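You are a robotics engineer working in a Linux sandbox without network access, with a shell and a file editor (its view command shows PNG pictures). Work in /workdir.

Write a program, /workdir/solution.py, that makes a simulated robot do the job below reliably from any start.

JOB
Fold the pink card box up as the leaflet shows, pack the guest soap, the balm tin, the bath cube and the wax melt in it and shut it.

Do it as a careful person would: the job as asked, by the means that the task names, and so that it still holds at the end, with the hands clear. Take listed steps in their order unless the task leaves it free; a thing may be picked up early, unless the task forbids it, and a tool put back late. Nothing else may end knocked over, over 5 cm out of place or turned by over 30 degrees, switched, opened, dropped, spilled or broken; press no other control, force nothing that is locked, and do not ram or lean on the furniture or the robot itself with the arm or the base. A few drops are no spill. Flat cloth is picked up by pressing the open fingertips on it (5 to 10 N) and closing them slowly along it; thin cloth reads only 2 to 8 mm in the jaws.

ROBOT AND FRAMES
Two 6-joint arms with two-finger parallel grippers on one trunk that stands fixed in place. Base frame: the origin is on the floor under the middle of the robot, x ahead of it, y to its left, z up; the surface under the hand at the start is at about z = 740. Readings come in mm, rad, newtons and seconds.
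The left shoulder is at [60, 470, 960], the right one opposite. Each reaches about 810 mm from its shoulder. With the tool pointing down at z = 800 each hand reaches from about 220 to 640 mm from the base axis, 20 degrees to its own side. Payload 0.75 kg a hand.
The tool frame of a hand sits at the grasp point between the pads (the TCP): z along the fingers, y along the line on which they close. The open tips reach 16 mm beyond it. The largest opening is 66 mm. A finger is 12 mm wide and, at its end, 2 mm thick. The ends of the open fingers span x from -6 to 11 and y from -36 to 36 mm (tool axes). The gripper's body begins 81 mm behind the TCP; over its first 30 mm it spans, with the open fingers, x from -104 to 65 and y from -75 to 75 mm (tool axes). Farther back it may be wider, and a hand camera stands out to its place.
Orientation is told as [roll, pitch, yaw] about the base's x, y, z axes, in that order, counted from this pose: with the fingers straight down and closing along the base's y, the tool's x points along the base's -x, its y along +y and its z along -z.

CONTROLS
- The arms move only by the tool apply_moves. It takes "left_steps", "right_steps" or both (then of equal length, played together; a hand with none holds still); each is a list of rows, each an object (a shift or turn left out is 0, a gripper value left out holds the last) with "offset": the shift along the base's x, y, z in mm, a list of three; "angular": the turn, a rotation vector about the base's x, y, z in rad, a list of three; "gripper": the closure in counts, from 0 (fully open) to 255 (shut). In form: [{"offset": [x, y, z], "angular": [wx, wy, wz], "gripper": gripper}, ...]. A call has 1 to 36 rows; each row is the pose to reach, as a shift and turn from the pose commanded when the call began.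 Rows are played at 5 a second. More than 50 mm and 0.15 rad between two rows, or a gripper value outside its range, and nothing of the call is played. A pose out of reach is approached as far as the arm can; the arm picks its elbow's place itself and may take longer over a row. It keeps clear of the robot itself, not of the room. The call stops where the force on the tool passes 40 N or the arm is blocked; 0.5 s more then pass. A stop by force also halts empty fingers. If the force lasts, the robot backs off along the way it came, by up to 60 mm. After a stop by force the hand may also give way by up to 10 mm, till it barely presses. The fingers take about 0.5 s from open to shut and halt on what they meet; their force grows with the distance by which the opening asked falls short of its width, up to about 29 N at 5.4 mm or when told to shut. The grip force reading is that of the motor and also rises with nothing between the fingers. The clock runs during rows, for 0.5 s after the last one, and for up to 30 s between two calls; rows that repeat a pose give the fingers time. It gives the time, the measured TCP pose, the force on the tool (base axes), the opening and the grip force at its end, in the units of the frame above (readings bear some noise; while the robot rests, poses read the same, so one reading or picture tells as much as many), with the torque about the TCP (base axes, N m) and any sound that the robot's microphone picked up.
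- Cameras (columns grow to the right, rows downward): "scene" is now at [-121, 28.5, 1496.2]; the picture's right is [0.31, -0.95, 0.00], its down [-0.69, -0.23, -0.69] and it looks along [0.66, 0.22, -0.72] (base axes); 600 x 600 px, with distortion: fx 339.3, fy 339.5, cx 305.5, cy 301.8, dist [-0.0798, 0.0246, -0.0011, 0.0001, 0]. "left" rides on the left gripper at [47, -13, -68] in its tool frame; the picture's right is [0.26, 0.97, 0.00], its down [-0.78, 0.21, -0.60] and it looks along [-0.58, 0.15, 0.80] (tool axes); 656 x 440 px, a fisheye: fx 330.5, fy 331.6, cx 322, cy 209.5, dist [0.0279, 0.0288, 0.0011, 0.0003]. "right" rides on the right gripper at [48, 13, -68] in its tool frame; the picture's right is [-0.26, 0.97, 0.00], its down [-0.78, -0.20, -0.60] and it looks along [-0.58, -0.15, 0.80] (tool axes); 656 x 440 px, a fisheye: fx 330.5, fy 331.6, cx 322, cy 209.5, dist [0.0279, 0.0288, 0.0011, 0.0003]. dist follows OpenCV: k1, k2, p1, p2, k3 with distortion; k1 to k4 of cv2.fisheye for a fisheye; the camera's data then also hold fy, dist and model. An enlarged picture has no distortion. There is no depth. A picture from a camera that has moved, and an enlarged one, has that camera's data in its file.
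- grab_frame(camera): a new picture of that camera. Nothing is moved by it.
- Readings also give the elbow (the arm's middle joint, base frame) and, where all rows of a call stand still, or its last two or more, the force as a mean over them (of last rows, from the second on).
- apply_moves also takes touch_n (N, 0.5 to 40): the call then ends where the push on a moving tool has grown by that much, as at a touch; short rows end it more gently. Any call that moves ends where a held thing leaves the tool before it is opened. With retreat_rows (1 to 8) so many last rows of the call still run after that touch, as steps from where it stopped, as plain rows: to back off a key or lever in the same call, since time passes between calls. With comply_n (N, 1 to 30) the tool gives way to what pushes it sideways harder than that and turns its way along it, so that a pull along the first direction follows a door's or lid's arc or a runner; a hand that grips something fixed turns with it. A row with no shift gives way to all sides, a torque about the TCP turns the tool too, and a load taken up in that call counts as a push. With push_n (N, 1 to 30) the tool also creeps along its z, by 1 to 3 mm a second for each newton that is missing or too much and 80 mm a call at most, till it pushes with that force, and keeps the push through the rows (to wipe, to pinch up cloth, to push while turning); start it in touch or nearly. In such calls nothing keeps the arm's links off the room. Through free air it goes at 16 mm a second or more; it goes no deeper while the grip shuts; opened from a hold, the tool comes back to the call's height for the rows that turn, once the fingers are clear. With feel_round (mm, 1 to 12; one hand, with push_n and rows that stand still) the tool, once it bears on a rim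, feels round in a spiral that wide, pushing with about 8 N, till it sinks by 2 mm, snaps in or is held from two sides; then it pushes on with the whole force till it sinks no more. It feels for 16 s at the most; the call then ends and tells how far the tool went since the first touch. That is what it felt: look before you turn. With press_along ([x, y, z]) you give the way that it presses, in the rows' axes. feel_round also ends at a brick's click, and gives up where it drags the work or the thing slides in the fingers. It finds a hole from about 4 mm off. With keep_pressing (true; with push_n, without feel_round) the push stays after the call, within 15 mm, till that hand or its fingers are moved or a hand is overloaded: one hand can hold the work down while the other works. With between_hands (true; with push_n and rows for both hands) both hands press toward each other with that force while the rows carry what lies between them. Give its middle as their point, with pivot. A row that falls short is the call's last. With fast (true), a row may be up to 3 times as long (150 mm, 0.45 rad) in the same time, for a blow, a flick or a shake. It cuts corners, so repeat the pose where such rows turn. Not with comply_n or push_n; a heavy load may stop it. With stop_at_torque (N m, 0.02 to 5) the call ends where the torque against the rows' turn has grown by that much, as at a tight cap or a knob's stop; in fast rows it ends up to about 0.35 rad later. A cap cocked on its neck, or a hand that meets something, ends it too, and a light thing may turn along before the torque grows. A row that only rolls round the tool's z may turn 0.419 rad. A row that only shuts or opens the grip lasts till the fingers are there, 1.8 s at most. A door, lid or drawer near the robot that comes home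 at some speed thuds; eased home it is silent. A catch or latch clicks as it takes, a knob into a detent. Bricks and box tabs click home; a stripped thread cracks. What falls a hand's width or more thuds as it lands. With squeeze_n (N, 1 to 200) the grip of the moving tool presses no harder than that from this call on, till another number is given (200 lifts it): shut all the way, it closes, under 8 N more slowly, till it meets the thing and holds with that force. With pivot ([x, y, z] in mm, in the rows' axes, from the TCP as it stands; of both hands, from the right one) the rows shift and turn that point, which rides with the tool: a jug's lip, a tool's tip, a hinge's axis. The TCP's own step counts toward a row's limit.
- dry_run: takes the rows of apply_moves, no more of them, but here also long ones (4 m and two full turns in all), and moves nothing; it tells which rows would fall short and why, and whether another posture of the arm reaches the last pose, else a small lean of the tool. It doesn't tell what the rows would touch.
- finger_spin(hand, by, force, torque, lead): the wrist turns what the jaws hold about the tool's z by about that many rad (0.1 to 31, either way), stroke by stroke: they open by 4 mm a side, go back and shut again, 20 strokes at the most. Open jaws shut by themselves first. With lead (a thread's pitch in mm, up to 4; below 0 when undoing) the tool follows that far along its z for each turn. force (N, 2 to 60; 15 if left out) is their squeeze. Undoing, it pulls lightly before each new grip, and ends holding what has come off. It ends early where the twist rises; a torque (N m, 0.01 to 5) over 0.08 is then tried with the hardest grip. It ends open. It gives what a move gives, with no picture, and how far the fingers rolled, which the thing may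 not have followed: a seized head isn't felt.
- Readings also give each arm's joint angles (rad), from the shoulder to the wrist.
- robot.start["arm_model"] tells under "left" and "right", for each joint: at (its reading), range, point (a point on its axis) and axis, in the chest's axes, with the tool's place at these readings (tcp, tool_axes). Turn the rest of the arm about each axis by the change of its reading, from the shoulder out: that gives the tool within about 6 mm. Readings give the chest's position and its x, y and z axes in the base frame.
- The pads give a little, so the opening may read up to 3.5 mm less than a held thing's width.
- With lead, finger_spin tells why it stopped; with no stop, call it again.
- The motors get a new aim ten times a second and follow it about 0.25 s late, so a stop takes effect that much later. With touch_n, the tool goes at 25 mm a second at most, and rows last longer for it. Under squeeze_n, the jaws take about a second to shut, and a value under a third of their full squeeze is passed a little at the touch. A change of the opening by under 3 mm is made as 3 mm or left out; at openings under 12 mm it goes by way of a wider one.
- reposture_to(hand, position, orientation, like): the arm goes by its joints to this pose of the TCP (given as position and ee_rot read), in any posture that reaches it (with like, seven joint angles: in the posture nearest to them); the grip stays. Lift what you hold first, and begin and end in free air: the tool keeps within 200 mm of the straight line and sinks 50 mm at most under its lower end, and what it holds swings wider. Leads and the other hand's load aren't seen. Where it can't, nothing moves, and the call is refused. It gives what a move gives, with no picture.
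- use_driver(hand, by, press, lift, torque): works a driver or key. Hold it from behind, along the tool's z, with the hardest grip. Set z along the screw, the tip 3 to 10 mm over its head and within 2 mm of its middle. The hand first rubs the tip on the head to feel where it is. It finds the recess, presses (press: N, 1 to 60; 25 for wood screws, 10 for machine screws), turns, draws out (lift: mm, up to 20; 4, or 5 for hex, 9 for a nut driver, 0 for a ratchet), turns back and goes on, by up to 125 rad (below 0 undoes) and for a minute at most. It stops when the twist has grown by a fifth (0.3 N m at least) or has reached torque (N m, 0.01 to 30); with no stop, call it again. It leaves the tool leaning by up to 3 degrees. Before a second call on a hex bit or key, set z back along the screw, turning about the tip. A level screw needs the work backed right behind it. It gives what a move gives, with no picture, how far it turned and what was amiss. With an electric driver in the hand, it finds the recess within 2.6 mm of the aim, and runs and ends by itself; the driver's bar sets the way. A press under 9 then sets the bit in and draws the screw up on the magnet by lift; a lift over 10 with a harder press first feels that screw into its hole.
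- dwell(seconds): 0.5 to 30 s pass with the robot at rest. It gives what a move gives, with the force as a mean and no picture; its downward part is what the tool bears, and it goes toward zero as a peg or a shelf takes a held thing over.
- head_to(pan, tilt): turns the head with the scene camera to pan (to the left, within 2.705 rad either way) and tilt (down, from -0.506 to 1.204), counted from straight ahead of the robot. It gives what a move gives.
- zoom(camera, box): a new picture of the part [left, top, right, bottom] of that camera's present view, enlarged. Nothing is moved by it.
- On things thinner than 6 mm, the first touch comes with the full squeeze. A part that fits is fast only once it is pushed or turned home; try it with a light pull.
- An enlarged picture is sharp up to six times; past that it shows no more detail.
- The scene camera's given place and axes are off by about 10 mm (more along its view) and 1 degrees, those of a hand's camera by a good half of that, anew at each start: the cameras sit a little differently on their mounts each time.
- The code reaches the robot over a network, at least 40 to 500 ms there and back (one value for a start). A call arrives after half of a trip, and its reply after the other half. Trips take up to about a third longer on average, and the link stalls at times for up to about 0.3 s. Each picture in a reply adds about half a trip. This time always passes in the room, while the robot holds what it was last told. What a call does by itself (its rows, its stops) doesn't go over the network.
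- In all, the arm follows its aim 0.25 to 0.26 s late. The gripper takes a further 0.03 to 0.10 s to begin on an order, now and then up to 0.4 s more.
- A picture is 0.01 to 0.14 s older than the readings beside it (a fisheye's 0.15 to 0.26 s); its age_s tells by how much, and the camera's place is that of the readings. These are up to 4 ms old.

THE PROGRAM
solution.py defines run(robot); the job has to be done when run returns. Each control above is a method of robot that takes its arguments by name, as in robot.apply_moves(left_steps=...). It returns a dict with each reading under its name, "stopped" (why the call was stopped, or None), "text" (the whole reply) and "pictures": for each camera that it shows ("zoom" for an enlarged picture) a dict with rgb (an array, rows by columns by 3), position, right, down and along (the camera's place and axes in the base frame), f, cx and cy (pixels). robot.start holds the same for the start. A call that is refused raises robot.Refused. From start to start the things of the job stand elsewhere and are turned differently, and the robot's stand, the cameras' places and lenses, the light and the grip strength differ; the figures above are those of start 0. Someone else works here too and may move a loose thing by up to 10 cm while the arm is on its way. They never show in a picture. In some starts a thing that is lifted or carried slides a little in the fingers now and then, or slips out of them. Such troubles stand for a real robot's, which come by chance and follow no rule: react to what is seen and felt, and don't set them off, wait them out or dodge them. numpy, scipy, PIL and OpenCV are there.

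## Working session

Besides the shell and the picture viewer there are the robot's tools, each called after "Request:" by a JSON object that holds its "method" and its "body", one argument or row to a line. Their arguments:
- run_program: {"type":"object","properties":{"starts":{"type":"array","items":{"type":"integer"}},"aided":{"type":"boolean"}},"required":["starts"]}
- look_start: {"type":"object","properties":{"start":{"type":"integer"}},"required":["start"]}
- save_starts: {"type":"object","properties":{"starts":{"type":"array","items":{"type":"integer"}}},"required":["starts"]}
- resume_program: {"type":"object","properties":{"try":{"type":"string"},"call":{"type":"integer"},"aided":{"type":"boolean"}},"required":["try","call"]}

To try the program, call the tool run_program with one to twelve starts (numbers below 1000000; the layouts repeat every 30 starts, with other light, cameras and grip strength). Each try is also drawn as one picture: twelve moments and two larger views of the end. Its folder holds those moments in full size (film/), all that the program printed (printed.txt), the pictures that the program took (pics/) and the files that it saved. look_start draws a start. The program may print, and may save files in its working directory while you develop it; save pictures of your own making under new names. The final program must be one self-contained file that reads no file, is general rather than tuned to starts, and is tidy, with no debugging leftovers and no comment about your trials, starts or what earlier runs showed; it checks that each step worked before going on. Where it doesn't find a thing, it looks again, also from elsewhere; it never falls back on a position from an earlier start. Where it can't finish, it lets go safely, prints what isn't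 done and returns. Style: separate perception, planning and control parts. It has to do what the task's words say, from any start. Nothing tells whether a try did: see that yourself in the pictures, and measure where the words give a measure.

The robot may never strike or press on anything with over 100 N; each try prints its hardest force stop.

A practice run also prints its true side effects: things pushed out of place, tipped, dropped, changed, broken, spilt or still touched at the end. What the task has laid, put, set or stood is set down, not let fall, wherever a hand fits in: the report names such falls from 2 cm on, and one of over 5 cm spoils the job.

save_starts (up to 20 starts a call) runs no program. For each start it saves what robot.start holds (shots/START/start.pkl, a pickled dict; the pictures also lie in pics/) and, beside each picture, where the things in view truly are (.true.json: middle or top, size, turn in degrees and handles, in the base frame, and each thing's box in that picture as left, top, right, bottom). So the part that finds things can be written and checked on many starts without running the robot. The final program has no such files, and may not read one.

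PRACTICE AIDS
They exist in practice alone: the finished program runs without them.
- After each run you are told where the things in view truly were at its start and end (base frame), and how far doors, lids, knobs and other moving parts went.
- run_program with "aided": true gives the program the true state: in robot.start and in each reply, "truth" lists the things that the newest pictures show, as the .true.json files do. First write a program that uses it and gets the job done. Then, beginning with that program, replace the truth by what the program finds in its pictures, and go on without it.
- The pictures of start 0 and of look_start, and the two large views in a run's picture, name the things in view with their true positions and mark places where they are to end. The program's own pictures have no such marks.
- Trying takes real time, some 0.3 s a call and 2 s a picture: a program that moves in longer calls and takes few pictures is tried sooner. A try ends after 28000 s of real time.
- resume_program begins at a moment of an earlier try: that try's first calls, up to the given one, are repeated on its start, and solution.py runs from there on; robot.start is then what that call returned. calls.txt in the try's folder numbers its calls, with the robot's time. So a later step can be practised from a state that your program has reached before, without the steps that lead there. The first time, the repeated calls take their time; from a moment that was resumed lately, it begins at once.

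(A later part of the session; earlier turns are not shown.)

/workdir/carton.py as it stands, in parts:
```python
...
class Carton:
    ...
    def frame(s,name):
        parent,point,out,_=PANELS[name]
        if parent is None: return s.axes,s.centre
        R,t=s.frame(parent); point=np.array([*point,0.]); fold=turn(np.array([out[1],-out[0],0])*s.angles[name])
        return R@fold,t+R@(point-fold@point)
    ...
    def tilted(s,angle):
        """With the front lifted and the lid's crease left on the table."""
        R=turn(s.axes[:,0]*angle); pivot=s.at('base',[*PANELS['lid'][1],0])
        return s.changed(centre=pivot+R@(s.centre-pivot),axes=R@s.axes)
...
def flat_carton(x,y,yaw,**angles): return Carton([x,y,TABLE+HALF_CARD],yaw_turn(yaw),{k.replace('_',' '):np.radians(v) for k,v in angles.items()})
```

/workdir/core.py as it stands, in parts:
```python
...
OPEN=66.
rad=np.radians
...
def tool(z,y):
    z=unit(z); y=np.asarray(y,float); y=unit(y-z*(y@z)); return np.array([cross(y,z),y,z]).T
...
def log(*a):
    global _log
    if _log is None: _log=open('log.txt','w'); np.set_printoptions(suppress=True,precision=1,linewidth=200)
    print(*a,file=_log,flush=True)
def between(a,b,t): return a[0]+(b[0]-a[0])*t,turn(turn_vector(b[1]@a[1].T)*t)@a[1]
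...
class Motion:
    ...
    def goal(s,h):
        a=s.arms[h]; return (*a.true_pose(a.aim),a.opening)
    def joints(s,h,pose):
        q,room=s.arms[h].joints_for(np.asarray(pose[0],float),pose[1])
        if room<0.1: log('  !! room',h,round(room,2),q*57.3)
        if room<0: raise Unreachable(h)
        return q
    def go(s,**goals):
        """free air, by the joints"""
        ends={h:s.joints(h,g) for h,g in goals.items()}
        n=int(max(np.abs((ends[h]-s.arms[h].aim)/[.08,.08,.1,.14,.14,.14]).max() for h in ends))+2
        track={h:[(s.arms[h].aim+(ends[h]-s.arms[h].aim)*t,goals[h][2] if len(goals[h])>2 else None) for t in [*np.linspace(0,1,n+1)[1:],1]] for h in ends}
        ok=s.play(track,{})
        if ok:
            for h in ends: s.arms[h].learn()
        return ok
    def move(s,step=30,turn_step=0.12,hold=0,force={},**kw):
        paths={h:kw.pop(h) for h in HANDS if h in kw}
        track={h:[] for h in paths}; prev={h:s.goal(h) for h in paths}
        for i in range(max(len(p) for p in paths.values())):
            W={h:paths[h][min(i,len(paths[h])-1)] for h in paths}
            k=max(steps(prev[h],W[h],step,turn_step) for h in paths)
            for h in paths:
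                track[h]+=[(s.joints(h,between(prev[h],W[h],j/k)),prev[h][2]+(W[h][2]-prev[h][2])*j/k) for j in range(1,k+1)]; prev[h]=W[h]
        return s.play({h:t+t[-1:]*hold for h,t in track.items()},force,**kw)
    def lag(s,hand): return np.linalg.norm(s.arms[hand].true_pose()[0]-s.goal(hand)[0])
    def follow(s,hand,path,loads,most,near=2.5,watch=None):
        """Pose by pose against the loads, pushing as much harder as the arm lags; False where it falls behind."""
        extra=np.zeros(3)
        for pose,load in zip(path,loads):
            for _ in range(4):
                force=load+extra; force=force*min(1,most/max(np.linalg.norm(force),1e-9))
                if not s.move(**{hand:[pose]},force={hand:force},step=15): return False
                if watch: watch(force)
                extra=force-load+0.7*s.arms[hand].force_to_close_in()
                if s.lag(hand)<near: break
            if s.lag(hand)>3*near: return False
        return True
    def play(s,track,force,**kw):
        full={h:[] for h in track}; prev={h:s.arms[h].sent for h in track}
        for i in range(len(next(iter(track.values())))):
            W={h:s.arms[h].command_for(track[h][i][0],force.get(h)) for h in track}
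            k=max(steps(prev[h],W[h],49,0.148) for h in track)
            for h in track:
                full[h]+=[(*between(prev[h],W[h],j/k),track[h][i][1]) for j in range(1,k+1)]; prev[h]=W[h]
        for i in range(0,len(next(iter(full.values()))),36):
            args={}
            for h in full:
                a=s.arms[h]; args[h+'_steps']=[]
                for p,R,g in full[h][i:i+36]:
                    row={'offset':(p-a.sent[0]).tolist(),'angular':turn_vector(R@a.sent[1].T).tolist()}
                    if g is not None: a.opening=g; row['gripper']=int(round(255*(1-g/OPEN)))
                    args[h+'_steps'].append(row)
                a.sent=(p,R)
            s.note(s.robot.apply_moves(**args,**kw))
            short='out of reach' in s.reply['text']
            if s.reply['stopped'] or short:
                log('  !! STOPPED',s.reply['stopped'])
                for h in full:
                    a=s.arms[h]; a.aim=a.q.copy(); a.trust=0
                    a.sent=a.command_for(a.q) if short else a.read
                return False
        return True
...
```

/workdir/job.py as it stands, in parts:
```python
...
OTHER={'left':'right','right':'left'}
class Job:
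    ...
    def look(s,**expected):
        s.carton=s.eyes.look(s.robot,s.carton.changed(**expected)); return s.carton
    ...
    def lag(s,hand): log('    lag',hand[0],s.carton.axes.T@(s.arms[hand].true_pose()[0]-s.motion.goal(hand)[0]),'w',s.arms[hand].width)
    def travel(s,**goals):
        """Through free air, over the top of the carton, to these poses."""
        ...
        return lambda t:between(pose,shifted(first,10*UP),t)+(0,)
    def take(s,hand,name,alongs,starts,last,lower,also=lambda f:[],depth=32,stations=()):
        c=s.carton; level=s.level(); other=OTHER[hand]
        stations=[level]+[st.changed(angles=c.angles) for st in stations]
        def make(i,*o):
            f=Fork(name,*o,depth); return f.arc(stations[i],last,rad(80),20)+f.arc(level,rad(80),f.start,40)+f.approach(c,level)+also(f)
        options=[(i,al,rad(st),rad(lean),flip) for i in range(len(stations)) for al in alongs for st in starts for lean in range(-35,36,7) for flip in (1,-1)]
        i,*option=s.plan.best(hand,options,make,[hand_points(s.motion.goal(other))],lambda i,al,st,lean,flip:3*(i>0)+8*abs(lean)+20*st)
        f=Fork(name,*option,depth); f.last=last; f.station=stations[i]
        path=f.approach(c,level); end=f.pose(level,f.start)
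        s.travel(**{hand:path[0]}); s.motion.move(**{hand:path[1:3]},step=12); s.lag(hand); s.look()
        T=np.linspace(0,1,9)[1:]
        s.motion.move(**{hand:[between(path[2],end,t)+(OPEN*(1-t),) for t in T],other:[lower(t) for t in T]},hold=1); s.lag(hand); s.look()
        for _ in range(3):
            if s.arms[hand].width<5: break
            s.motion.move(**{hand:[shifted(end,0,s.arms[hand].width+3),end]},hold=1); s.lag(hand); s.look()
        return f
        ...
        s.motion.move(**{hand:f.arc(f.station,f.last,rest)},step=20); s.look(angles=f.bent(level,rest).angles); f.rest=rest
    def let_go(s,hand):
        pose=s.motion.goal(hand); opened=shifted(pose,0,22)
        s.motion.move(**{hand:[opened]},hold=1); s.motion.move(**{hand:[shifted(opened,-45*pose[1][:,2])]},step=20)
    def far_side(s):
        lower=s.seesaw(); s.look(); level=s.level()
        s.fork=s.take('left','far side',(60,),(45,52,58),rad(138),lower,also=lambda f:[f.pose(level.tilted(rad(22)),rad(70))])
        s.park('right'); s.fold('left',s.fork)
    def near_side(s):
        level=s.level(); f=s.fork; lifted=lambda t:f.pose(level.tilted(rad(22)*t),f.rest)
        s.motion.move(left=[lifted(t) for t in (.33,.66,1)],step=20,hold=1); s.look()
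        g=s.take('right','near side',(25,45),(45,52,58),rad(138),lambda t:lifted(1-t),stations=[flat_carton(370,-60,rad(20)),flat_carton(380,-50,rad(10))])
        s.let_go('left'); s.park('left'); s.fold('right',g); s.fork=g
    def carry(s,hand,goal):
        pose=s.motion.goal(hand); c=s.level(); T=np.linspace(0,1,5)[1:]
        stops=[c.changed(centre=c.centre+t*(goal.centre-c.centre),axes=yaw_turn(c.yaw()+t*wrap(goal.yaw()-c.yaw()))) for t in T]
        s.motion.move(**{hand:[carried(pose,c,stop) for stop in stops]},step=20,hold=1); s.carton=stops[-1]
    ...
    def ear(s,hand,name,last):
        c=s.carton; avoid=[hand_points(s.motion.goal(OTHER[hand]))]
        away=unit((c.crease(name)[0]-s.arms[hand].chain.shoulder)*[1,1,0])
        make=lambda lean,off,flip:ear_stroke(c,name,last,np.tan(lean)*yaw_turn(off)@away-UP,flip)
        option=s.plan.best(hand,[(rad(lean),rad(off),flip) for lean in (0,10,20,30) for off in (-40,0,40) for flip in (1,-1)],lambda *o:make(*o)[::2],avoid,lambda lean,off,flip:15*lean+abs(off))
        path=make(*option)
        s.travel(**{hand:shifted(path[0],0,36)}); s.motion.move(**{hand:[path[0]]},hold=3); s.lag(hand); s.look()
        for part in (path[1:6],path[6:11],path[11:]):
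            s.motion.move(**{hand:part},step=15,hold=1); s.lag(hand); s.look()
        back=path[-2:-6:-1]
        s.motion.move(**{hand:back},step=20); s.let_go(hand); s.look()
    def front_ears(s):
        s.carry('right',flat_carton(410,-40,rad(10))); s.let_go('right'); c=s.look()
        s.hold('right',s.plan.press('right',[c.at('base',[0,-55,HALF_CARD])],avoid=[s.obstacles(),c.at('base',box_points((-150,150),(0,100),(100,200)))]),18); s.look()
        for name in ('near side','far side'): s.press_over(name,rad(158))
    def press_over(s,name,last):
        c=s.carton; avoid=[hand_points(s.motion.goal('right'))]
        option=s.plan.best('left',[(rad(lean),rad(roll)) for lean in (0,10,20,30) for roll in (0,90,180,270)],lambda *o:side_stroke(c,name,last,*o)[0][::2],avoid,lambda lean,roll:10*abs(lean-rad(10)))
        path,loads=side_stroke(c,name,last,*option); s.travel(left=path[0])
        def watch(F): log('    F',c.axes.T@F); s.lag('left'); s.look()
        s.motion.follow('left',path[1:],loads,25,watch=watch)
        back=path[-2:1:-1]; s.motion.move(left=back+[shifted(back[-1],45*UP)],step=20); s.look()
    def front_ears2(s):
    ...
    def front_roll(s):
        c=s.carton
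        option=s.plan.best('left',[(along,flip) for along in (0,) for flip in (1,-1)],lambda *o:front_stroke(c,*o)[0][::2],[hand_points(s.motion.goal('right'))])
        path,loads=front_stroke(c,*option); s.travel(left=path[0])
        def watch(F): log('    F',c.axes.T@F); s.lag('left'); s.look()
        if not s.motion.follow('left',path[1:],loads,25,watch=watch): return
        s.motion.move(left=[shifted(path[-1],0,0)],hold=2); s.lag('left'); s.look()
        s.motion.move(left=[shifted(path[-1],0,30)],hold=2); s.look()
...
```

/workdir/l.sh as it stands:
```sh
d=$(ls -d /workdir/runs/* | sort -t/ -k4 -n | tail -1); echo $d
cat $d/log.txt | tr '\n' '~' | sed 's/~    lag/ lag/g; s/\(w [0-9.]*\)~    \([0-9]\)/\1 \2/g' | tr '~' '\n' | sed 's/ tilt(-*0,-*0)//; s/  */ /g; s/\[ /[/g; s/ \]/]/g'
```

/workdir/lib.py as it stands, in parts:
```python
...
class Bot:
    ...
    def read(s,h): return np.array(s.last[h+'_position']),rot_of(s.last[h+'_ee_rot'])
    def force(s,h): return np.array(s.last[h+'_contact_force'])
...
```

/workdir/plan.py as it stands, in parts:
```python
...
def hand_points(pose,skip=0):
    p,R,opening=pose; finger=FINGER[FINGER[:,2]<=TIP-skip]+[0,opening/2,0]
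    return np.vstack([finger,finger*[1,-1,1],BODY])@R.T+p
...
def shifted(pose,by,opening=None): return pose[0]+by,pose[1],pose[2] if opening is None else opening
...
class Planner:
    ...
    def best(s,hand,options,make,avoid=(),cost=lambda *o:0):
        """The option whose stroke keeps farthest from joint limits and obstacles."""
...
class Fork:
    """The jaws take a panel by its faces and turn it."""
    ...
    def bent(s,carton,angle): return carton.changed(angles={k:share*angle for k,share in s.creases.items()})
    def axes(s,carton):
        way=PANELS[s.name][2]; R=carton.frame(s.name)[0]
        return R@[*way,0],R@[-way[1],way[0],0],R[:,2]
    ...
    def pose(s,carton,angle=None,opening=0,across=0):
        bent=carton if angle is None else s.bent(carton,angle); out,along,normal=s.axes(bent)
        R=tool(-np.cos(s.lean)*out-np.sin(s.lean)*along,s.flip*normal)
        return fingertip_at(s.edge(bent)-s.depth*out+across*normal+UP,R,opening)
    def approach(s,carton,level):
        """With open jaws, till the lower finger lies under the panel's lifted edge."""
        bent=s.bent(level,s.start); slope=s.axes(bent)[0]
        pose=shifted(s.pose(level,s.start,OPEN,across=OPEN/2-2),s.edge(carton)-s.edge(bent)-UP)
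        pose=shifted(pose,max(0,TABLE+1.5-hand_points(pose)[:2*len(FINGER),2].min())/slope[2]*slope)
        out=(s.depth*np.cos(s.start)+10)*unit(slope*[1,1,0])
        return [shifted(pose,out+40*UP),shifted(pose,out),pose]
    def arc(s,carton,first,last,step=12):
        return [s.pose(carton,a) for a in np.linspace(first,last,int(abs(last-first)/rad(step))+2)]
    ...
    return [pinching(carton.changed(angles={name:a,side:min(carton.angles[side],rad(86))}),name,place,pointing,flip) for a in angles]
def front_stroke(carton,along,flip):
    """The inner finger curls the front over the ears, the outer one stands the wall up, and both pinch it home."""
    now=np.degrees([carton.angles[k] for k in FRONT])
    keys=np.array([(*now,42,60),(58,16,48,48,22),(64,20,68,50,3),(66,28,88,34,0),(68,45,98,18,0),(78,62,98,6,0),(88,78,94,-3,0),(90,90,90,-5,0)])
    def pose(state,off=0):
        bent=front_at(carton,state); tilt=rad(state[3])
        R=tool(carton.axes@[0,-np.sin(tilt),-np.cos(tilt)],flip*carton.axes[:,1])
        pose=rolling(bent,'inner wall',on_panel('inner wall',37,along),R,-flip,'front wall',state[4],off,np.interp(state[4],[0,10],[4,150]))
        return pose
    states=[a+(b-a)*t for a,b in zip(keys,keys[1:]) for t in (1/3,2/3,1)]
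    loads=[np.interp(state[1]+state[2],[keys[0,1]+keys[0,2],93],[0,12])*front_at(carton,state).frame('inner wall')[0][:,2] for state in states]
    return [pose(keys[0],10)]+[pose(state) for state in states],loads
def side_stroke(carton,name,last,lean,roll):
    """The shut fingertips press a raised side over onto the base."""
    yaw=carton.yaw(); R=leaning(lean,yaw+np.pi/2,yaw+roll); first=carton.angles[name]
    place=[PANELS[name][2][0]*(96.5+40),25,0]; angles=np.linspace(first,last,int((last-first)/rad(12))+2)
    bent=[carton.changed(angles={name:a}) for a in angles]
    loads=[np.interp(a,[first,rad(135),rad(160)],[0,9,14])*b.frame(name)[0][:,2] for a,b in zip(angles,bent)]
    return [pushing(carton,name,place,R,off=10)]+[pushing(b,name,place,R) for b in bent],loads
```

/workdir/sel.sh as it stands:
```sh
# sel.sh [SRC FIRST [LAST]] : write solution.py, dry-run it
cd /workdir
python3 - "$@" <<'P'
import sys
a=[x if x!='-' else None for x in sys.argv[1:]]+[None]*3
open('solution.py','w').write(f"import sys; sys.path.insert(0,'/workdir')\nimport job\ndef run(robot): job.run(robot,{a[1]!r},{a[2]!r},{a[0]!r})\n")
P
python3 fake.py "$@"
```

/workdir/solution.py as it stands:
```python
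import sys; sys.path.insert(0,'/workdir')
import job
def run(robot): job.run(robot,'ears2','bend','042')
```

```bash
cd /workdir && ls runs/03[3-6]*/ck*; python3 - <<'P'
s=open('core.py').read()
s=s.replace('''                track[h]+=[(s.joints(h,between(prev[h],W[h],j/k)),prev[h][2]+(W[h][2]-prev[h][2])*j/k) for j in range(1,k+1)]; prev[h]=W[h]
        return s.play({h:t+t[-1:]*hold for h,t in track.items()},force,**kw)''','''                loads=np.reshape(force.get(h,np.zeros(3)),(-1,3)); before,load=loads[np.clip([i-1,i],0,len(loads)-1)]
                track[h]+=[(s.joints(h,between(prev[h],W[h],t)),prev[h][2]+(W[h][2]-prev[h][2])*t,before+(load-before)*t) for t in np.arange(1,k+1)/k]; prev[h]=W[h]
        return s.play({h:t+t[-1:]*hold for h,t in track.items()},**kw)''')
s=s.replace("goals[h][2] if len(goals[h])>2 else None) for t","goals[h][2] if len(goals[h])>2 else None,None) for t").replace("ok=s.play(track,{})","ok=s.play(track)").replace("def play(s,track,force,**kw)","def play(s,track,**kw)").replace("force.get(h)) for h in track}","track[h][i][2]) for h in track}")
open('core.py','w').write(s)
s=open('job.py').read()
a=s.index('    def take(s'); b=s.index('    def let_go')
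s=s[:a]+'''    def take(s,hand,name,alongs,starts,last,lower,also=lambda f:[],depth=32):
        c=s.carton; level=s.level(); other=OTHER[hand]
        def make(*o):
            f=Fork(name,*o,depth); return f.arc(level,last,f.start,25)+f.approach(c,level)+also(f)
        options=[(al,rad(st),rad(lean),flip) for al in alongs for st in starts for lean in range(-35,36,7) for flip in (1,-1)]
        option=s.plan.best(hand,options,make,[hand_points(s.motion.goal(other))],lambda al,st,lean,flip:8*abs(lean)+20*st)
        f=Fork(name,*option,depth); f.last=last
        path=f.approach(c,level); end=f.pose(level,f.start)
        s.travel(**{hand:path[0]}); s.motion.move(**{hand:path[1:3]},step=12); s.lag(hand)
        T=np.linspace(0,1,9)[1:]
        s.motion.move(**{hand:[between(path[2],end,t)+(OPEN*(1-t),) for t in T],other:[lower(t) for t in T]},hold=1); s.lag(hand); s.look()
        for _ in range(3):
            if s.arms[hand].width<5: break
            s.motion.move(**{hand:[shifted(end,0,s.arms[hand].width+3),end]},hold=1); s.lag(hand)
        return f
    def fold(s,hand,f):
        level=s.level(); rest=0.6*(f.last-rad(15))
        s.motion.move(**{hand:f.arc(level,f.start,f.last)},step=15,hold=1); s.lag(hand); s.look()
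        s.motion.move(**{hand:f.arc(level,f.last,rest)},step=20); s.look(angles=f.bent(level,rest).angles); f.rest=rest
'''+s[b:]
s=s.replace("(45,52,58),rad(138),lower,also=lambda f:[f.pose(level.tilted(rad(22)),rad(70))])","(45,52,58),rad(108),lower,also=lambda f:[f.pose(level.tilted(rad(22)),rad(56))])")
s=s.replace("(45,52,58),rad(138),lambda t:lifted(1-t),stations=[flat_carton(370,-60,rad(20)),flat_carton(380,-50,rad(10))])","(45,52,58),rad(108),lambda t:lifted(1-t))")
s=s.replace("s.carry('right',flat_carton(410,-40,rad(10))); s.let_go","s.let_go")
s=s.replace('''        def watch(F): log('    F',c.axes.T@F); s.lag('left'); s.look()
        s.motion.follow('left',path[1:],loads,25,watch=watch)
''','''        s.motion.move(left=path[1:],force={'left':loads},step=12)
        def watch(F): log('    F',c.axes.T@F); s.lag('left'); s.look()
        s.motion.follow('left',path[-1:],loads[-1:],28,watch=watch)
''').replace("rad(158))","rad(157))")
open('job.py','w').write(s)
s=open('plan.py').read()
s=s.replace("loads=[np.interp(a,[first,rad(135),rad(160)],[0,9,14])*b.frame(name)[0][:,2] for a,b in zip(angles,bent)]","loads=[np.interp(a,[first,rad(100),rad(135),rad(150)],[0,8,10,19])*b.frame(name)[0][:,2] for a,b in zip(angles,bent)]")
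open('plan.py','w').write(s)
P
sh sel.sh 036 far roll
```

```text
runs/033_start0/ck_drag.pkl
runs/033_start0/ck_far.pkl
runs/033_start0/ck_lid.pkl
runs/034_start0/ck_end.pkl
runs/034_start0/ck_lid.pkl
runs/035_start0/ck_far.pkl
runs/035_start0/ck_lid.pkl
runs/035_start0/ck_near.pkl
runs/036_start0/ck_ears.pkl
runs/036_start0/ck_end.pkl
runs/036_start0/ck_far.pkl
runs/036_start0/ck_lid.pkl
runs/036_start0/ck_near.pkl
== far at call 55
  plan right [0.0, 0.0, -1.57, 0.0] margin 30
  plan left [60.0, 0.79, 0.49, -1.0] margin 19
== near at call 73
  plan right [45.0, 1.01, 0.61, 1.0] margin 30
== ears at call 91
  plan right [0.0, 0.35, -1.05, 0.0] margin 26
  plan left [0.0, 3.14] margin 24
  plan left [0.17, 0.0] margin 30
== ears2 at call 128
  plan left [0.0, 0.0, 1.0] margin -41
  !! room left -0.0 [  66.9   69.9   24.8   -6.3  103.4 -119. ]
fake doneTraceback (most recent call last):
  File "/workdir/fake.py", line 31, in <module>
    try: job.run(f,a[1],a[2],a[0])
         ~~~~~~~^^^^^^^^^^^^^^^^^^
  File "/workdir/job.py", line 163, in run
    f()
    ~^^
  File "/workdir/job.py", line 130, in front_ears2
    for name in ('near front ear','far front ear'): s.ear('left',name,rad(148))
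                                                    ~~~~~^^^^^^^^^^^^^^^^^^^^^^
  File "/workdir/job.py", line 114, in ear
    s.motion.move(**{hand:part},step=15,hold=1); s.lag(hand); s.look()
    ~~~~~~~~~~~~~^^^^^^^^^^^^^^^^^^^^^^^^^^^^^^
  File "/workdir/core.py", line 129, in move
    track[h]+=[(s.joints(h,between(prev[h],W[h],t)),prev[h][2]+(W[h][2]-prev[h][2])*t,before+(load-before)*t) for t in np.arange(1,k+1)/k]; prev[h]=W[h]
                ~~~~~~~~^^^^^^^^^^^^^^^^^^^^^^^^^^^
  File "/workdir/core.py", line 110, in joints
    if room<0: raise Unreachable(h)
               ^^^^^^^^^^^^^^^^^^^^
core.Unreachable: left
```

```bash
cd /workdir && python3 - <<'P'
s=open('job.py').read()
s=s.replace("s.motion.move(left=back+[shifted(back[-1],45*UP)],step=20); s.look()","s.motion.move(left=back+[shifted(back[-1],45*UP)],step=20); s.look(angles={name:rad(88),**{k:rad(-32) for k in PANELS if PANELS[k][0]==name}})")
s=s.replace("s.let_go(hand); s.look()\n    def front_ears(s)","s.let_go(hand); s.look(angles={name:0.55*last})\n    def front_ears(s)")
s=s.replace("back=path[-2:1:-1]; s.motion.move(left=back","back=path[-2:len(path)//3:-1]; s.motion.move(left=back")
open('job.py','w').write(s)
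P
sh sel.sh 036 far roll
```

```text
== far at call 55
  plan right [0.0, 0.0, -1.57, 0.0] margin 30
  plan left [60.0, 0.79, 0.49, -1.0] margin 19
== near at call 73
  plan right [45.0, 1.01, 0.61, 1.0] margin 30
== ears at call 91
  plan right [0.0, 0.35, -1.05, 0.0] margin 26
  plan left [0.0, 3.14] margin 24
  plan left [0.17, 0.0] margin 30
== ears2 at call 128
  plan left [0.0, 0.0, 1.0] margin 0
  plan left [0.0, 0.0, -1.0] margin 30
== bend at call 160
  plan right [0.0, 0.0, -1.57, 0.0] margin 30
  plan left [0.0, 0.91, -0.24, -1.0] margin 30
  plan right [0.0, 0.52, -1.05, 1.57] margin 16
== roll at call 188
fake done
```

Request:
{"method": "resume_program", "body": {
  "try": "036_start0",
  "call": 55,
  "aided": true
}}

```text
start 0: the program ran to its end; ended at 321 s after 126 calls; force stops 0; side effects: treat box is still touched; picture: runs/043_start0/film.png
truly, at the start (base frame, mm): pink card box middle [493.0, -20.0, 741.0], turned -171.0 degrees; guest soap middle [393.0, 302.0, 757.0], turned -89.0 degrees; pink card box inside top [493.0, -22.0, 743.0], turned -171.0 degrees; balm tin middle [460.0, 276.0, 755.0], turned -93.0 degrees; bath cube middle [528.0, 303.0, 758.0], turned -100.0 degrees; wax melt middle [594.0, 279.0, 755.0], turned -87.0 degrees; pink card box right side middle [372.0, -40.0, 741.0], turned to 0.0 degrees (shut 90.0, open 0.0); pink card box right front ear middle [355.0, 67.0, 741.0], turned to -0.0 degrees (shut 90.0, open 0.0); pink card box right back ear middle [390.0, -145.0, 741.0], turned to 0.0 degrees (shut 90.0, open 0.0); pink card box front wall middle [476.0, 86.0, 741.0], turned to -0.0 degrees (shut 90.0, open 0.0); pink card box back wall middle [510.0, -126.0, 741.0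], turned to -0.0 degrees (shut 90.0, open 0.0); pink card box wall top middle [471.0, 114.0, 741.0], turned to -0.0 degrees (shut 90.0, open 0.0); treat tray middle [492.0, 281.0, 745.0], turned -93.0 degrees; pink card box inner wall middle [467.0, 142.0, 741.0], turned to -0.0 degrees (shut 90.0, open 0.0); pink card box right lid wing middle [417.0, -248.0, 741.0], turned to 0.0 degrees (shut 90.0, open 0.0); pink card box lid middle [527.0, -227.0, 741.0], turned to 0.0 degrees (shut 90.0, open 0.0)
truly, at the end (base frame, mm): pink card box middle [399.0, -28.0, 741.0], turned -147.0 degrees; guest soap middle [393.0, 302.0, 757.0], turned -89.0 degrees; pink card box inside top [400.0, -29.0, 743.0], turned -147.0 degrees; balm tin middle [460.0, 276.0, 755.0], turned -93.0 degrees; bath cube middle [528.0, 303.0, 758.0], turned -100.0 degrees; wax melt middle [594.0, 279.0, 755.0], turned -87.0 degrees; pink card box back wall middle [458.0, -117.0, 741.0], turned to 0.1 degrees (shut 90.0, open 0.0); pink card box inner wall middle [321.0, 91.0, 792.0], turned to 13.4 degrees (shut 90.0, open 0.0); pink card box wall top middle [328.0, 81.0, 767.0], turned to 26.3 degrees (shut 90.0, open 0.0); pink card box front wall middle [342.0, 60.0, 753.0], turned to 26.1 degrees (shut 90.0, open 0.0); pink card box right side middle [316.0, -82.0, 767.0], turned to 82.6 degrees (shut 90.0, open 0.0); pink card box left front ear middle [412.0, 82.0, 770.0], turned to 77.7 degrees (shut 90.0, open 0.0); pink card box left side middle [483.0, 27.0, 767.0], turned to 82.7 degrees (shut 90.0, open 0.0); pink card box right back ear middle [356.0, -176.0, 764.0], turned to -39.2 degrees (shut 90.0, open 0.0); pink card box left back ear middle [553.0, -47.0, 764.0], turned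 to -39.7 degrees (shut 90.0, open 0.0); pink card box right front ear middle [293.0, 4.0, 770.0], turned to 77.4 degrees (shut 90.0, open 0.0)
truly, parts that move: pink card box right side turns from 90 (shut) to 0 (open) degrees: 0 at the start, 0 to 160.1 on the way, 82.6 at the end; pink card box right front ear turns from 90 (shut) to 0 (open) degrees: -0 at the start, -75.3 to 147 on the way, 77.4 at the end; pink card box right back ear turns from 90 (shut) to 0 (open) degrees: 0 at the start, -75.2 to 1.5 on the way, -39.2 at the end; pink card box front wall turns from 90 (shut) to 0 (open) degrees: -0 at the start, -0.1 to 56.4 on the way, 26.1 at the end; pink card box back wall turns from 90 (shut) to 0 (open) degrees: -0 at the start, -4 to 11.5 on the way, 0.1 at the end; pink card box wall top turns from 90 (shut) to 0 (open) degrees: -0 at the start, -0.1 to 55.4 on the way, 26.3 at the end; pink card box inner wall turns from 90 (shut) to 0 (open) degrees: -0 at the start, -0 to 31.2 on the way, 13.4 at the end; pink card box right lid wing turns from 90 (shut) to 0 (open) degrees: 0 at the start, 0 to 0.1 on the way, 0.1 at the end
```

```bash
cd /workdir; sh l.sh
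```

```text
/workdir/runs/043_start0
== far at call 55
 plan right [0.0, 0.0, -1.57, 0.0] margin 30 lag r [0.6 1.4 1.5] w 0.0 59 (394,-25,22) th29.1 tilt(0,9) bw=-2 lid=12 flap=1
 plan left [60.0, 0.79, 0.49, -1.0] margin 21 lag l [-0.8 -0.6 -4.5] w 65.6 lag l [-1.2 -1.2 2.9] w 8.8 64 (394,-26,7) th28.5 tilt(4,-1) bw=-4 lid=17 fs=27 lag l [0.5 -2.1 1.4] w 2.0 lag l [0. -1.1 -0.1] w 2.0 69 (395,-29,3) th30.1 tilt(1,-0) bw=-0 fs=105 ns=1
 71 (397,-24,2) th28.8 fs=55
== near at call 71
 73 (405,-33,53) th29.0 tilt(1,22) 
 plan right [25.0, 0.91, 0.49, 1.0] margin 30 lag r [-2.2 -0.6 -1.5] w 66.0 lag r [-0.4 1.6 0.6] w 3.6 78 (403,-27,3) th32.0 tilt(-0,1) bw=-1 fs=56 ns=44 nbe=1 lag r [0.6 1.5 1.] w 3.6 84 (406,-25,0) th31.3 bw=-0 lid=22 fs=54 ns=100
 86 (398,-24,1) th33.2 ns=55
== ears at call 86
 89 (399,-24,0) th33.2 ns=52
 plan right [0.0, 0.35, -1.05, 0.0] margin 26
 95 (399,-24,0) th33.1 bw=0
 plan left [0.17, 3.14] margin 15
 F [7.4 0. -17.5] lag l [-15.2 3.1 -0.3] w 0.0 100 (398,-25,0) th33.1 ns=148 nfe=-31 nbe=-31
 F [13.1 -2.5 -18.5] lag l [-12.8 2.9 -4.6] w 0.0 102 (398,-25,0) th33.1 ns=159 nfe=-70 nbe=-70
 F [18. -1.7 -15.8] lag l [-12. 3.2 -6.7] w 0.0 104 (399,-25,0) th33.0 ns=160 nfe=-75 nbe=-75
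 F [22.8 0.4 -11.5] lag l [-10.6 3.7 -6.7] w 0.0 106 (400,-24,0) th32.5 
 108 (400,-24,0) th32.5 ns=91 nfe=-39 nbe=-39
 plan left [0.17, 0.0] margin 30
 F [-7.4 0. -17.5] lag l [14. 3.5 0.2] w 0.0 115 (400,-24,0) th32.5 fs=149 ffe=-34 fbe=-34
 F [-12.4 -3. -18.9] lag l [10.6 3.7 -5.6] w 0.0 117 (400,-24,0) th32.5 fs=160 ffe=-73 fbe=-73
 F [-16.6 -2.2 -15.8] lag l [10.4 3.4 -6.3] w 0.0 119 (400,-24,0) th32.5 ffe=-76 fbe=-76
 F [-20.8 -0.5 -11.9] lag l [9.8 3.9 -6.2] w 0.0 121 (399,-25,0) th32.8 
 123 (399,-25,0) th32.7 fs=91 ffe=-40 fbe=-40
== ears2 at call 123
 plan left [0.0, 0.0, 1.0] margin 1 lag l [-1.4 3.1 -0.5] w 2.0 128 (399,-25,0) th32.9 ns=89 nfe=-40 lag l [1. 3.3 -2.3] w 2.0 130 (399,-25,0) th32.9 tilt(0,0) ns=87 nfe=19 lag l [4.1 1.6 -3.6] w 2.0 132 (399,-25,0) th32.9 tilt(0,0) ns=89 nfe=77 lag l [2.6 -1.9 -0.7] w 2.0 134 (399,-25,1) th32.9 tilt(0,1) ns=87 nfe=147
 138 (399,-25,0) th32.9 nfe=77
 plan left [0.0, 0.0, -1.0] margin 30 lag l [1.1 1.8 -0.6] w 2.0 143 (399,-25,0) th32.9 fs=89 lag l [-0.6 1.8 -2.2] w 2.0 145 (399,-25,0) th32.8 tilt(0,0) fs=87 ffe=19 lag l [-2.6 0.8 -2.8] w 2.0 147 (399,-25,0) th32.9 tilt(0,0) fs=88 ffe=77 lag l [-1.7 -1.4 -1.3] w 2.0 149 (399,-25,0) th33.0 tilt(0,0) fs=86 ffe=148
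 153 (399,-25,0) th33.0 ffe=78
== bend at call 155
 plan right [0.0, 0.0, -1.57, 0.0] margin 30 lag r [1.1 0.8 1.2] w 0.0 160 (398,-29,21) th33.0 tilt(-0,8) bw=-2 lid=11
 plan left [0.0, 0.91, -0.24, -1.0] margin 30 lag l [-0.4 0.4 0.5] w 66.0 lag l [-1.1 -0.8 1.5] w 7.6 165 (400,-31,7) th33.0 tilt(-0,3) fw=10 wt=12 iw=13 bw=1 lid=18 lag l [-0.5 0. -0.1] w 3.6
 plan right [0.0, 0.52, -1.05, 0.0] margin 22
 172 (400,-28,2) th33.3 tilt(0,2) fw=14 wt=14 iw=15 lag l [-1.3 -0. 2.2] w 3.6 174 (399,-28,0) th33.3 fw=13 wt=55 iw=31 bw=0 lag l [-1.3 3.3 -6.1] w 2.4 176 (399,-28,0) th33.3 tilt(0,0) fw=56 wt=29 iw=14 fs=83 ffe=83 ns=83 nfe=83 lag l [-1. -1.5 -2.3] w 2.8 178 (399,-28,0) th33.3 tilt(0,0) fw=31 wt=28 ffe=78 nfe=77
 181 (399,-28,0) th33.4 fw=26 wt=26
== roll at call 181
```

```bash
cd /workdir && ls -l --time-style=full-iso runs/043_start0 | awk '{print $7,$9}' | cut -c1-8,19-; ls -lt --time-style=full-iso runs/043_start0/pics/*.png | awk '{print $7,$9}' | cut -c1-8,19- | sed 's/runs.*pics.//' | tac | head -70 | tr '\n' ' '; head -c 1500 runs/043_start0/calls.txt; for d in runs/03[5-9]* runs/04* runs/008*; do echo $d $(stat -c %y $d/film.png | cut -c12-19); done
```

```text
 
00:00:00 calls.txt
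14:38:38 ck_bend.pkl
14:33:13 ck_ears.pkl
14:35:53 ck_ears2.pkl
14:30:26 ck_far.pkl
14:31:50 ck_near.pkl
14:40:27 ck_roll.pkl
14:41:01 film
00:00:00 film.png
14:40:27 log.txt
14:40:27 pics
14:28:47 printed.txt
14:28:47 solution.py
00:00:00 216_zoom.png 00:00:00 212_zoom.png 00:00:00 210_zoom.png 00:00:00 208_zoom.png 00:00:00 206_zoom.png 00:00:00 198_zoom.png 00:00:00 193_zoom.png 00:00:00 185_zoom.png 00:00:00 180_zoom.png 00:00:00 178_zoom.png 00:00:00 176_zoom.png 00:00:00 174_zoom.png 00:00:00 168_zoom.png 00:00:00 164_zoom.png 00:00:00 162_zoom.png 00:00:00 159_zoom.png 00:00:00 157_zoom.png 00:00:00 152_zoom.png 00:00:00 149_zoom.png 00:00:00 147_zoom.png 00:00:00 145_zoom.png 00:00:00 143_zoom.png 00:00:00 135_zoom.png 00:00:00 132_zoom.png 00:00:00 130_zoom.png 00:00:00 128_zoom.png 00:00:00 126_zoom.png 00:00:00 120_zoom.png 00:00:00 113_zoom.png 00:00:00 110_zoom.png 00:00:00 107_zoom.png 00:00:00 100_zoom.png 00:00:00 094_zoom.png 00:00:00 092_zoom.png 00:00:00 090_zoom.png 00:00:00 083_zoom.png 00:00:00 077_zoom.png 00:00:00 072_zoom.png 1 4.3 s apply_moves
2 4.5 s zoom
3 12.7 s apply_moves
4 14.0 s apply_moves
5 15.2 s apply_moves
6 16.6 s apply_moves
7 17.7 s apply_moves
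8 21.8 s apply_moves
9 23.1 s apply_moves
10 24.2 s apply_moves
11 31.9 s apply_moves
12 32.1 s zoom
13 36.8 s apply_moves
14 37.9 s apply_moves
15 39.2 s apply_moves
16 40.2 s apply_moves
17 42.1 s apply_moves
18 43.2 s apply_moves
19 44.4 s apply_moves
20 48.9 s apply_moves
21 49.2 s zoom
22 53.7 s apply_moves
23 54.8 s apply_moves
24 56.2 s apply_moves
25 57.1 s apply_moves
26 58.5 s apply_moves
27 59.6 s apply_moves
28 60.8 s apply_moves
29 65.4 s apply_moves
30 65.6 s zoom
31 72.9 s apply_moves
32 74.1 s apply_moves
33 75.4 s apply_moves
34 76.5 s apply_moves
35 79.9 s apply_moves
36 81.2 s apply_moves
37 82.5 s apply_moves
38 83.9 s apply_moves
39 87.0 s apply_moves
40 87.3 s zoom
41 90.1 s apply_moves
42 91.0 s apply_moves
43 91.2 s zoom
44 93.1 s apply_moves
45 94.0 s apply_moves
46 95.3 s apply_moves
47 97.3 s apply_moves
48 100.4 s apply_moves
49 100.6 s zoom
50 102.5 s apply_moves
51 103.4 s apply_moves
52 103.7 s zoom
53 105.5 s apply_moves
54 112.4 s apply_moves
55 112.7 s zoom
56 117.3 s apply_moves
57 118.5 s apply_moves
58 121.2 s apply_moves
59 121.4 s zoom
60 125.5 s apply_moves
61 126.7 s apply_moves
62 128.8 s apply_moves
63 131.4 s apply_moves
64 131.6 s zoom
65 133.0 s apply_moves
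66 134.2 s apply_moves
67 138.7 s apply_moves
68 142.2 s apply_moves
69 142.4 s zoom
70 145.5 s apply_moves
71 145.7 s zoom
72 148.0 s applyruns/035_start0 00:00:00
runs/036_start0 00:00:00
runs/037_start0 00:00:00
runs/038_start0 00:00:00
runs/039_start0 00:00:00
runs/040_start0 00:00:00
runs/041_start0 00:00:00
runs/042_start0 00:00:00
runs/043_start0 00:00:00
runs/008_start0 00:00:00
runs/008_start3 00:00:00
```

```bash
cd /workdir
python3 - <<'P'
s=open('plan.py').read()
s=s.replace("keys=np.array([(*now,42,60),(58,16,48,48,22),(64,20,68,50,3),(66,28,88,34,0),(68,45,98,18,0),(78,62,98,6,0),(88,78,94,-3,0),(90,90,90,-5,0)])","keys=np.array([(*now,42,60),(58,32,32,48,22),(64,44,44,48,3),(66,58,58,34,0),(70,72,72,18,0),(80,80,80,6,0),(88,86,86,-3,0),(90,90,90,-5,0)])")
s=s.replace("for t in (1/3,2/3,1)]","for t in (.5,1)]")
open('plan.py','w').write(s)
s=open('core.py').read()
s=s.replace("for _ in range(4):\n                force=load","for _ in range(3):\n                force=load")
open('core.py','w').write(s)
P
sh sel.sh 043 roll
```

```text
== roll at call 181
  plan left [0, 1] margin -100
  !! room left -0.12 [ 53.7   2.7 135.1  85.5   2.3  -0.8]
fake done
Traceback (most recent call last):
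  File "/workdir/fake.py", line 31, in <module>
    try: job.run(f,a[1],a[2],a[0])
         ~~~~~~~^^^^^^^^^^^^^^^^^^
  File "/workdir/job.py", line 163, in run
    f()
    ~^^
  File "/workdir/job.py", line 142, in front_roll
    path,loads=front_stroke(c,*option); s.travel(left=path[0])
                                        ~~~~~~~~^^^^^^^^^^^^^^
  File "/workdir/job.py", line 19, in travel
    s.motion.go(**{h:raised(g) for h,g in goals.items()})
    ~~~~~~~~~~~^^^^^^^^^^^^^^^^^^^^^^^^^^^^^^^^^^^^^^^^^^
  File "/workdir/core.py", line 114, in go
    ends={h:s.joints(h,g) for h,g in goals.items()}
            ~~~~~~~~^^^^^
  File "/workdir/core.py", line 110, in joints
    if room<0: raise Unreachable(h)
               ^^^^^^^^^^^^^^^^^^^^
core.Unreachable: left
```

Request:
{"method": "resume_program", "body": {
  "try": "043_start0",
  "call": 181,
  "aided": true
}}

```text
start 0: the program crashed; ended at 322 s after 1 calls; force stops 0; side effects: treat box is still touched; picture: runs/044_start0/film.png
truly, at the start (base frame, mm): pink card box middle [493.0, -20.0, 741.0], turned -171.0 degrees; guest soap middle [393.0, 302.0, 757.0], turned -89.0 degrees; pink card box inside top [493.0, -22.0, 743.0], turned -171.0 degrees; balm tin middle [460.0, 276.0, 755.0], turned -93.0 degrees; bath cube middle [528.0, 303.0, 758.0], turned -100.0 degrees; wax melt middle [594.0, 279.0, 755.0], turned -87.0 degrees; pink card box right side middle [372.0, -40.0, 741.0], turned to 0.0 degrees (shut 90.0, open 0.0); pink card box right front ear middle [355.0, 67.0, 741.0], turned to -0.0 degrees (shut 90.0, open 0.0); pink card box right back ear middle [390.0, -145.0, 741.0], turned to 0.0 degrees (shut 90.0, open 0.0); pink card box front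 wall middle [476.0, 86.0, 741.0], turned to -0.0 degrees (shut 90.0, open 0.0); pink card box back wall middle [510.0, -126.0, 741.0], turned to -0.0 degrees (shut 90.0, open 0.0); pink card box wall top middle [471.0, 114.0, 741.0], turned to -0.0 degrees (shut 90.0, open 0.0); treat tray middle [492.0, 281.0, 745.0], turned -93.0 degrees; pink card box inner wall middle [467.0, 142.0, 741.0], turned to -0.0 degrees (shut 90.0, open 0.0); pink card box right lid wing middle [417.0, -248.0, 741.0], turned to 0.0 degrees (shut 90.0, open 0.0); pink card box lid middle [527.0, -227.0, 741.0], turned to 0.0 degrees (shut 90.0, open 0.0)
truly, at the end (base frame, mm): pink card box middle [399.0, -28.0, 741.0], turned -147.0 degrees; guest soap middle [393.0, 302.0, 757.0], turned -89.0 degrees; pink card box inside top [400.0, -29.0, 743.0], turned -147.0 degrees; balm tin middle [460.0, 276.0, 755.0], turned -93.0 degrees; bath cube middle [528.0, 303.0, 758.0], turned -100.0 degrees; wax melt middle [594.0, 279.0, 755.0], turned -87.0 degrees; pink card box back wall middle [458.0, -117.0, 741.0], turned to 0.1 degrees (shut 90.0, open 0.0); pink card box inner wall middle [321.0, 91.0, 792.0], turned to 13.4 degrees (shut 90.0, open 0.0); pink card box wall top middle [328.0, 81.0, 767.0], turned to 26.3 degrees (shut 90.0, open 0.0); pink card box right side middle [316.0, -82.0, 767.0], turned to 82.6 degrees (shut 90.0, open 0.0); pink card box left side middle [483.0, 27.0, 767.0], turned to 82.7 degrees (shut 90.0, open 0.0); pink card box right back ear middle [356.0, -176.0, 764.0], turned to -39.2 degrees (shut 90.0, open 0.0); pink card box front wall middle [342.0, 60.0, 753.0], turned to 26.1 degrees (shut 90.0, open 0.0); pink card box left back ear middle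 [553.0, -47.0, 764.0], turned to -39.7 degrees (shut 90.0, open 0.0); pink card box left front ear middle [412.0, 82.0, 770.0], turned to 77.7 degrees (shut 90.0, open 0.0); pink card box right front ear middle [293.0, 4.0, 770.0], turned to 77.4 degrees (shut 90.0, open 0.0)
truly, parts that move: pink card box right side turns from 90 (shut) to 0 (open) degrees: 0 at the start, 0 to 160.1 on the way, 82.6 at the end; pink card box right front ear turns from 90 (shut) to 0 (open) degrees: -0 at the start, -75.3 to 147 on the way, 77.4 at the end; pink card box right back ear turns from 90 (shut) to 0 (open) degrees: 0 at the start, -75.2 to 1.5 on the way, -39.2 at the end; pink card box front wall turns from 90 (shut) to 0 (open) degrees: -0 at the start, -0.1 to 56.4 on the way, 26.1 at the end; pink card box back wall turns from 90 (shut) to 0 (open) degrees: -0 at the start, -4 to 1.8 on the way, 0.1 at the end; pink card box wall top turns from 90 (shut) to 0 (open) degrees: -0 at the start, -0.1 to 55.4 on the way, 26.3 at the end; pink card box inner wall turns from 90 (shut) to 0 (open) degrees: -0 at the start, -0 to 31.2 on the way, 13.4 at the end; pink card box right lid wing turns from 90 (shut) to 0 (open) degrees: 0 at the start, 0 to 0.1 on the way, 0.1 at the end
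Traceback (most recent call last):
  File "solution.py", line 3, in run
    def run(robot): job.run(robot,'roll',None,'043')
                    ~~~~~~~^^^^^^^^^^^^^^^^^^^^^^^^^
  File "/workdir/job.py", line 163, in run
    f()
    ~^^
  File "/workdir/job.py", line 142, in front_roll
    path,loads=front_stroke(c,*option); s.travel(left=path[0])
                                        ~~~~~~~~^^^^^^^^^^^^^^
  File "/workdir/job.py", line 19, in travel
    s.motion.go(**{h:raised(g) for h,g in goals.items()})
    ~~~~~~~~~~~^^^^^^^^^^^^^^^^^^^^^^^^^^^^^^^^^^^^^^^^^^
  File "/workdir/core.py", line 114, in go
    ends={h:s.joints(h,g) for h,g in goals.items()}
            ~~~~~~~~^^^^^
  File "/workdir/core.py", line 110, in joints
    if room<0: raise Unreachable(h)
               ^^^^^^^^^^^^^^^^^^^^
core.Unreachable: left
```

```bash
cd /workdir; sh l.sh
```

```text
/workdir/runs/044_start0
== roll at call 181
 plan left [0, 1] margin -100
 !! room left -0.12 [53.7 2.7 135.1 85.5 2.3 -0.8]
```

```bash
cd /workdir && python3 - <<'P'
s=open('plan.py').read()
s=s.replace("def front_stroke(carton,along,flip):","def front_stroke(carton,along,lean,flip):")
s=s.replace("R=tool(carton.axes@[0,-np.sin(tilt),-np.cos(tilt)],flip*carton.axes[:,1])\n","R=tool(carton.axes@[np.tan(lean),-np.sin(tilt),-np.cos(tilt)],flip*carton.axes@[0,np.cos(tilt),-np.sin(tilt)])\n")
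open('plan.py','w').write(s)
s=open('job.py').read()
s=s.replace("""[(along,flip) for along in (0,) for flip in (1,-1)],lambda *o:front_stroke(c,*o)[0][::2],[hand_points(s.motion.goal('right'))])""","""[(0,rad(lean),flip) for lean in (-20,-10,0,10,20) for flip in (1,-1)],lambda *o:(lambda p:[shifted(p[0],70*UP)]+p[::2])(front_stroke(c,*o)[0]),[hand_points(s.motion.goal('right'))],lambda along,lean,flip:20*abs(lean))""")
open('job.py','w').write(s)
P
sh sel.sh 043 roll
```

```text
== roll at call 181
  plan left [0.0, -0.35, 1.0] margin 30
== end at call 236
fake done
```

Request:
{"method": "resume_program", "body": {
  "try": "043_start0",
  "call": 181,
  "aided": true
}}

```text
start 0: the program ran to its end; ended at 349 s after 33 calls; force stops 0; side effects: treat box is still touched; treat box front is still touched; treat box inner is still touched; picture: runs/045_start0/film.png
truly, at the start (base frame, mm): pink card box middle [493.0, -20.0, 741.0], turned -171.0 degrees; guest soap middle [393.0, 302.0, 757.0], turned -89.0 degrees; pink card box inside top [493.0, -22.0, 743.0], turned -171.0 degrees; balm tin middle [460.0, 276.0, 755.0], turned -93.0 degrees; bath cube middle [528.0, 303.0, 758.0], turned -100.0 degrees; wax melt middle [594.0, 279.0, 755.0], turned -87.0 degrees; pink card box right side middle [372.0, -40.0, 741.0], turned to 0.0 degrees (shut 90.0, open 0.0); pink card box right front ear middle [355.0, 67.0, 741.0], turned to -0.0 degrees (shut 90.0, open 0.0); pink card box right back ear middle [390.0, -145.0, 741.0], turned to 0.0 degrees (shut 90.0, open 0.0); pink card box front wall middle [476.0, 86.0, 741.0], turned to -0.0 degrees (shut 90.0, open 0.0); pink card box back wall middle [510.0, -126.0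, 741.0], turned to -0.0 degrees (shut 90.0, open 0.0); pink card box wall top middle [471.0, 114.0, 741.0], turned to -0.0 degrees (shut 90.0, open 0.0); treat tray middle [492.0, 281.0, 745.0], turned -93.0 degrees; pink card box inner wall middle [467.0, 142.0, 741.0], turned to -0.0 degrees (shut 90.0, open 0.0); pink card box right lid wing middle [417.0, -248.0, 741.0], turned to 0.0 degrees (shut 90.0, open 0.0); pink card box lid middle [527.0, -227.0, 741.0], turned to 0.0 degrees (shut 90.0, open 0.0)
truly, at the end (base frame, mm): pink card box middle [399.0, -28.0, 741.0], turned -147.0 degrees; guest soap middle [393.0, 302.0, 757.0], turned -89.0 degrees; pink card box inside top [400.0, -29.0, 743.0], turned -147.0 degrees; balm tin middle [460.0, 276.0, 755.0], turned -93.0 degrees; bath cube middle [528.0, 303.0, 758.0], turned -100.0 degrees; wax melt middle [594.0, 279.0, 755.0], turned -87.0 degrees; pink card box wall top middle [352.0, 44.0, 795.0], turned to 33.6 degrees (shut 90.0, open 0.0); pink card box inner wall middle [365.0, 24.0, 787.0], turned to 90.7 degrees (shut 90.0, open 0.0); pink card box front wall middle [353.0, 43.0, 767.0], turned to 82.6 degrees (shut 90.0, open 0.0); pink card box back wall middle [458.0, -118.0, 741.0], turned to 0.1 degrees (shut 90.0, open 0.0); pink card box left front ear middle [415.0, 70.0, 766.0], turned to 99.4 degrees (shut 90.0, open 0.0); pink card box right front ear middle [303.0, -3.0, 766.0], turned to 98.9 degrees (shut 90.0, open 0.0); pink card box right side middle [319.0, -81.0, 767.0], turned to 92.0 degrees (shut 90.0, open 0.0); pink card box left side middle [479.0, 25.0, 767.0], turned to 92.0 degrees (shut 90.0, open 0.0); pink card box right back ear middle [360.0, -174.0, 767.0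], turned to -39.2 degrees (shut 90.0, open 0.0); pink card box left back ear middle [549.0, -49.0, 768.0], turned to -39.7 degrees (shut 90.0, open 0.0)
truly, parts that move: pink card box right side turns from 90 (shut) to 0 (open) degrees: 0 at the start, 0 to 92 on the way, 92 at the end; pink card box right front ear turns from 90 (shut) to 0 (open) degrees: -0 at the start, -0 to 98.9 on the way, 98.9 at the end; pink card box right back ear turns from 90 (shut) to 0 (open) degrees: 0 at the start, -39.2 to 0 on the way, -39.2 at the end; pink card box front wall turns from 90 (shut) to 0 (open) degrees: -0 at the start, -0 to 82.6 on the way, 82.6 at the end; pink card box back wall turns from 90 (shut) to 0 (open) degrees: -0 at the start, -0 to 0.1 on the way, 0.1 at the end; pink card box wall top turns from 90 (shut) to 0 (open) degrees: -0 at the start, -0 to 84.2 on the way, 33.6 at the end; pink card box inner wall turns from 90 (shut) to 0 (open) degrees: -0 at the start, -0 to 92 on the way, 90.7 at the end; pink card box right lid wing turns from 90 (shut) to 0 (open) degrees: 0 at the start, 0 to 0 on the way, 0 at the end
```

```bash
cd /workdir; sh l.sh
```

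```text
/workdir/runs/045_start0
== roll at call 181
 plan left [0.0, -0.35, 1.0] margin 30
 F [0. -2.7 -0.2] lag l [0.2 0.3 -1.] w 65.2 186 (399,-28,0) th33.4 fw=44 wt=32 iw=16 ffe=79 nfe=79
 F [-0.1 -3.9 -1.8] lag l [1.4 0.1 0.5] w 61.2 188 (399,-28,0) th33.3 fw=58 wt=42 iw=20 ffe=83 nfe=83
 F [-0.9 -6. -5.7] lag l [1. 0.3 -1.1] w 57.2 190 (399,-28,0) th33.4 fw=61 wt=51 iw=24 ffe=84
 F [-1.4 -5. -8.5] lag l [1. 2.8 -4.5] w 51.6 192 (399,-28,0) th33.4 wt=64 iw=28
 F [-2.1 -5.8 -6.8] lag l [1. 2. -4.6] w 51.2 194 (399,-28,0) th33.4 
 F [-2.7 -4.3 -3.9] lag l [0.4 0.5 -3.] w 51.2 196 (399,-28,0) th33.3 fw=63 wt=64 iw=26
 F [-2.6 1. -2.9] lag l [-0. 2.1 -1.3] w 48.8 198 (399,-28,0) th33.3 fw=64 wt=74 ffe=86 nfe=86
 F [-2.9 1.1 -4.3] lag l [-0. -0.8 3.] w 43.6 200 (399,-28,0) th33.4 fw=68 wt=80 iw=28 fs=88 ffe=92 ns=88 nfe=92
 F [-3.1 -0.8 -6.9] lag l [-0.1 0.4 -0.8] w 43.2 202 (399,-28,0) th33.4 fw=67 wt=84 fs=90 ffe=90 ns=90 nfe=90
 F [-3. 2.7 -5.9] lag l [0.3 0.8 6.7] w 39.6 204 (399,-28,0) th33.3 fw=70 wt=69 iw=48 ffe=95 nfe=95
 F [-3.8 -5.7 -14.3] lag l [0.3 -1.8 5.] w 40.0 206 (399,-28,0) th33.3 fw=74 iw=49 fs=92 ffe=99 ns=92 nfe=99
 F [-4. -7.8 -18.1] lag l [0.1 -3.1 4.1] w 39.6 208 (399,-28,0) th33.3 fw=74 iw=50
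 F [-3.8 -3.8 -18.] lag l [0.4 -3.9 10.2] w 34.4 210 (399,-28,0) th33.3 fw=80 wt=31 iw=92
 F [-3.9 -6.7 -23.8] lag l [0.2 -4.9 9.5] w 34.8 212 (399,-28,0) th33.3 fw=81 wt=33 iw=91
 F [-3.2 -6.5 -23.9] lag l [0.2 -5.5 8.6] w 34.8 214 (399,-28,0) th33.3 fw=82 wt=34
== end at call 214
```

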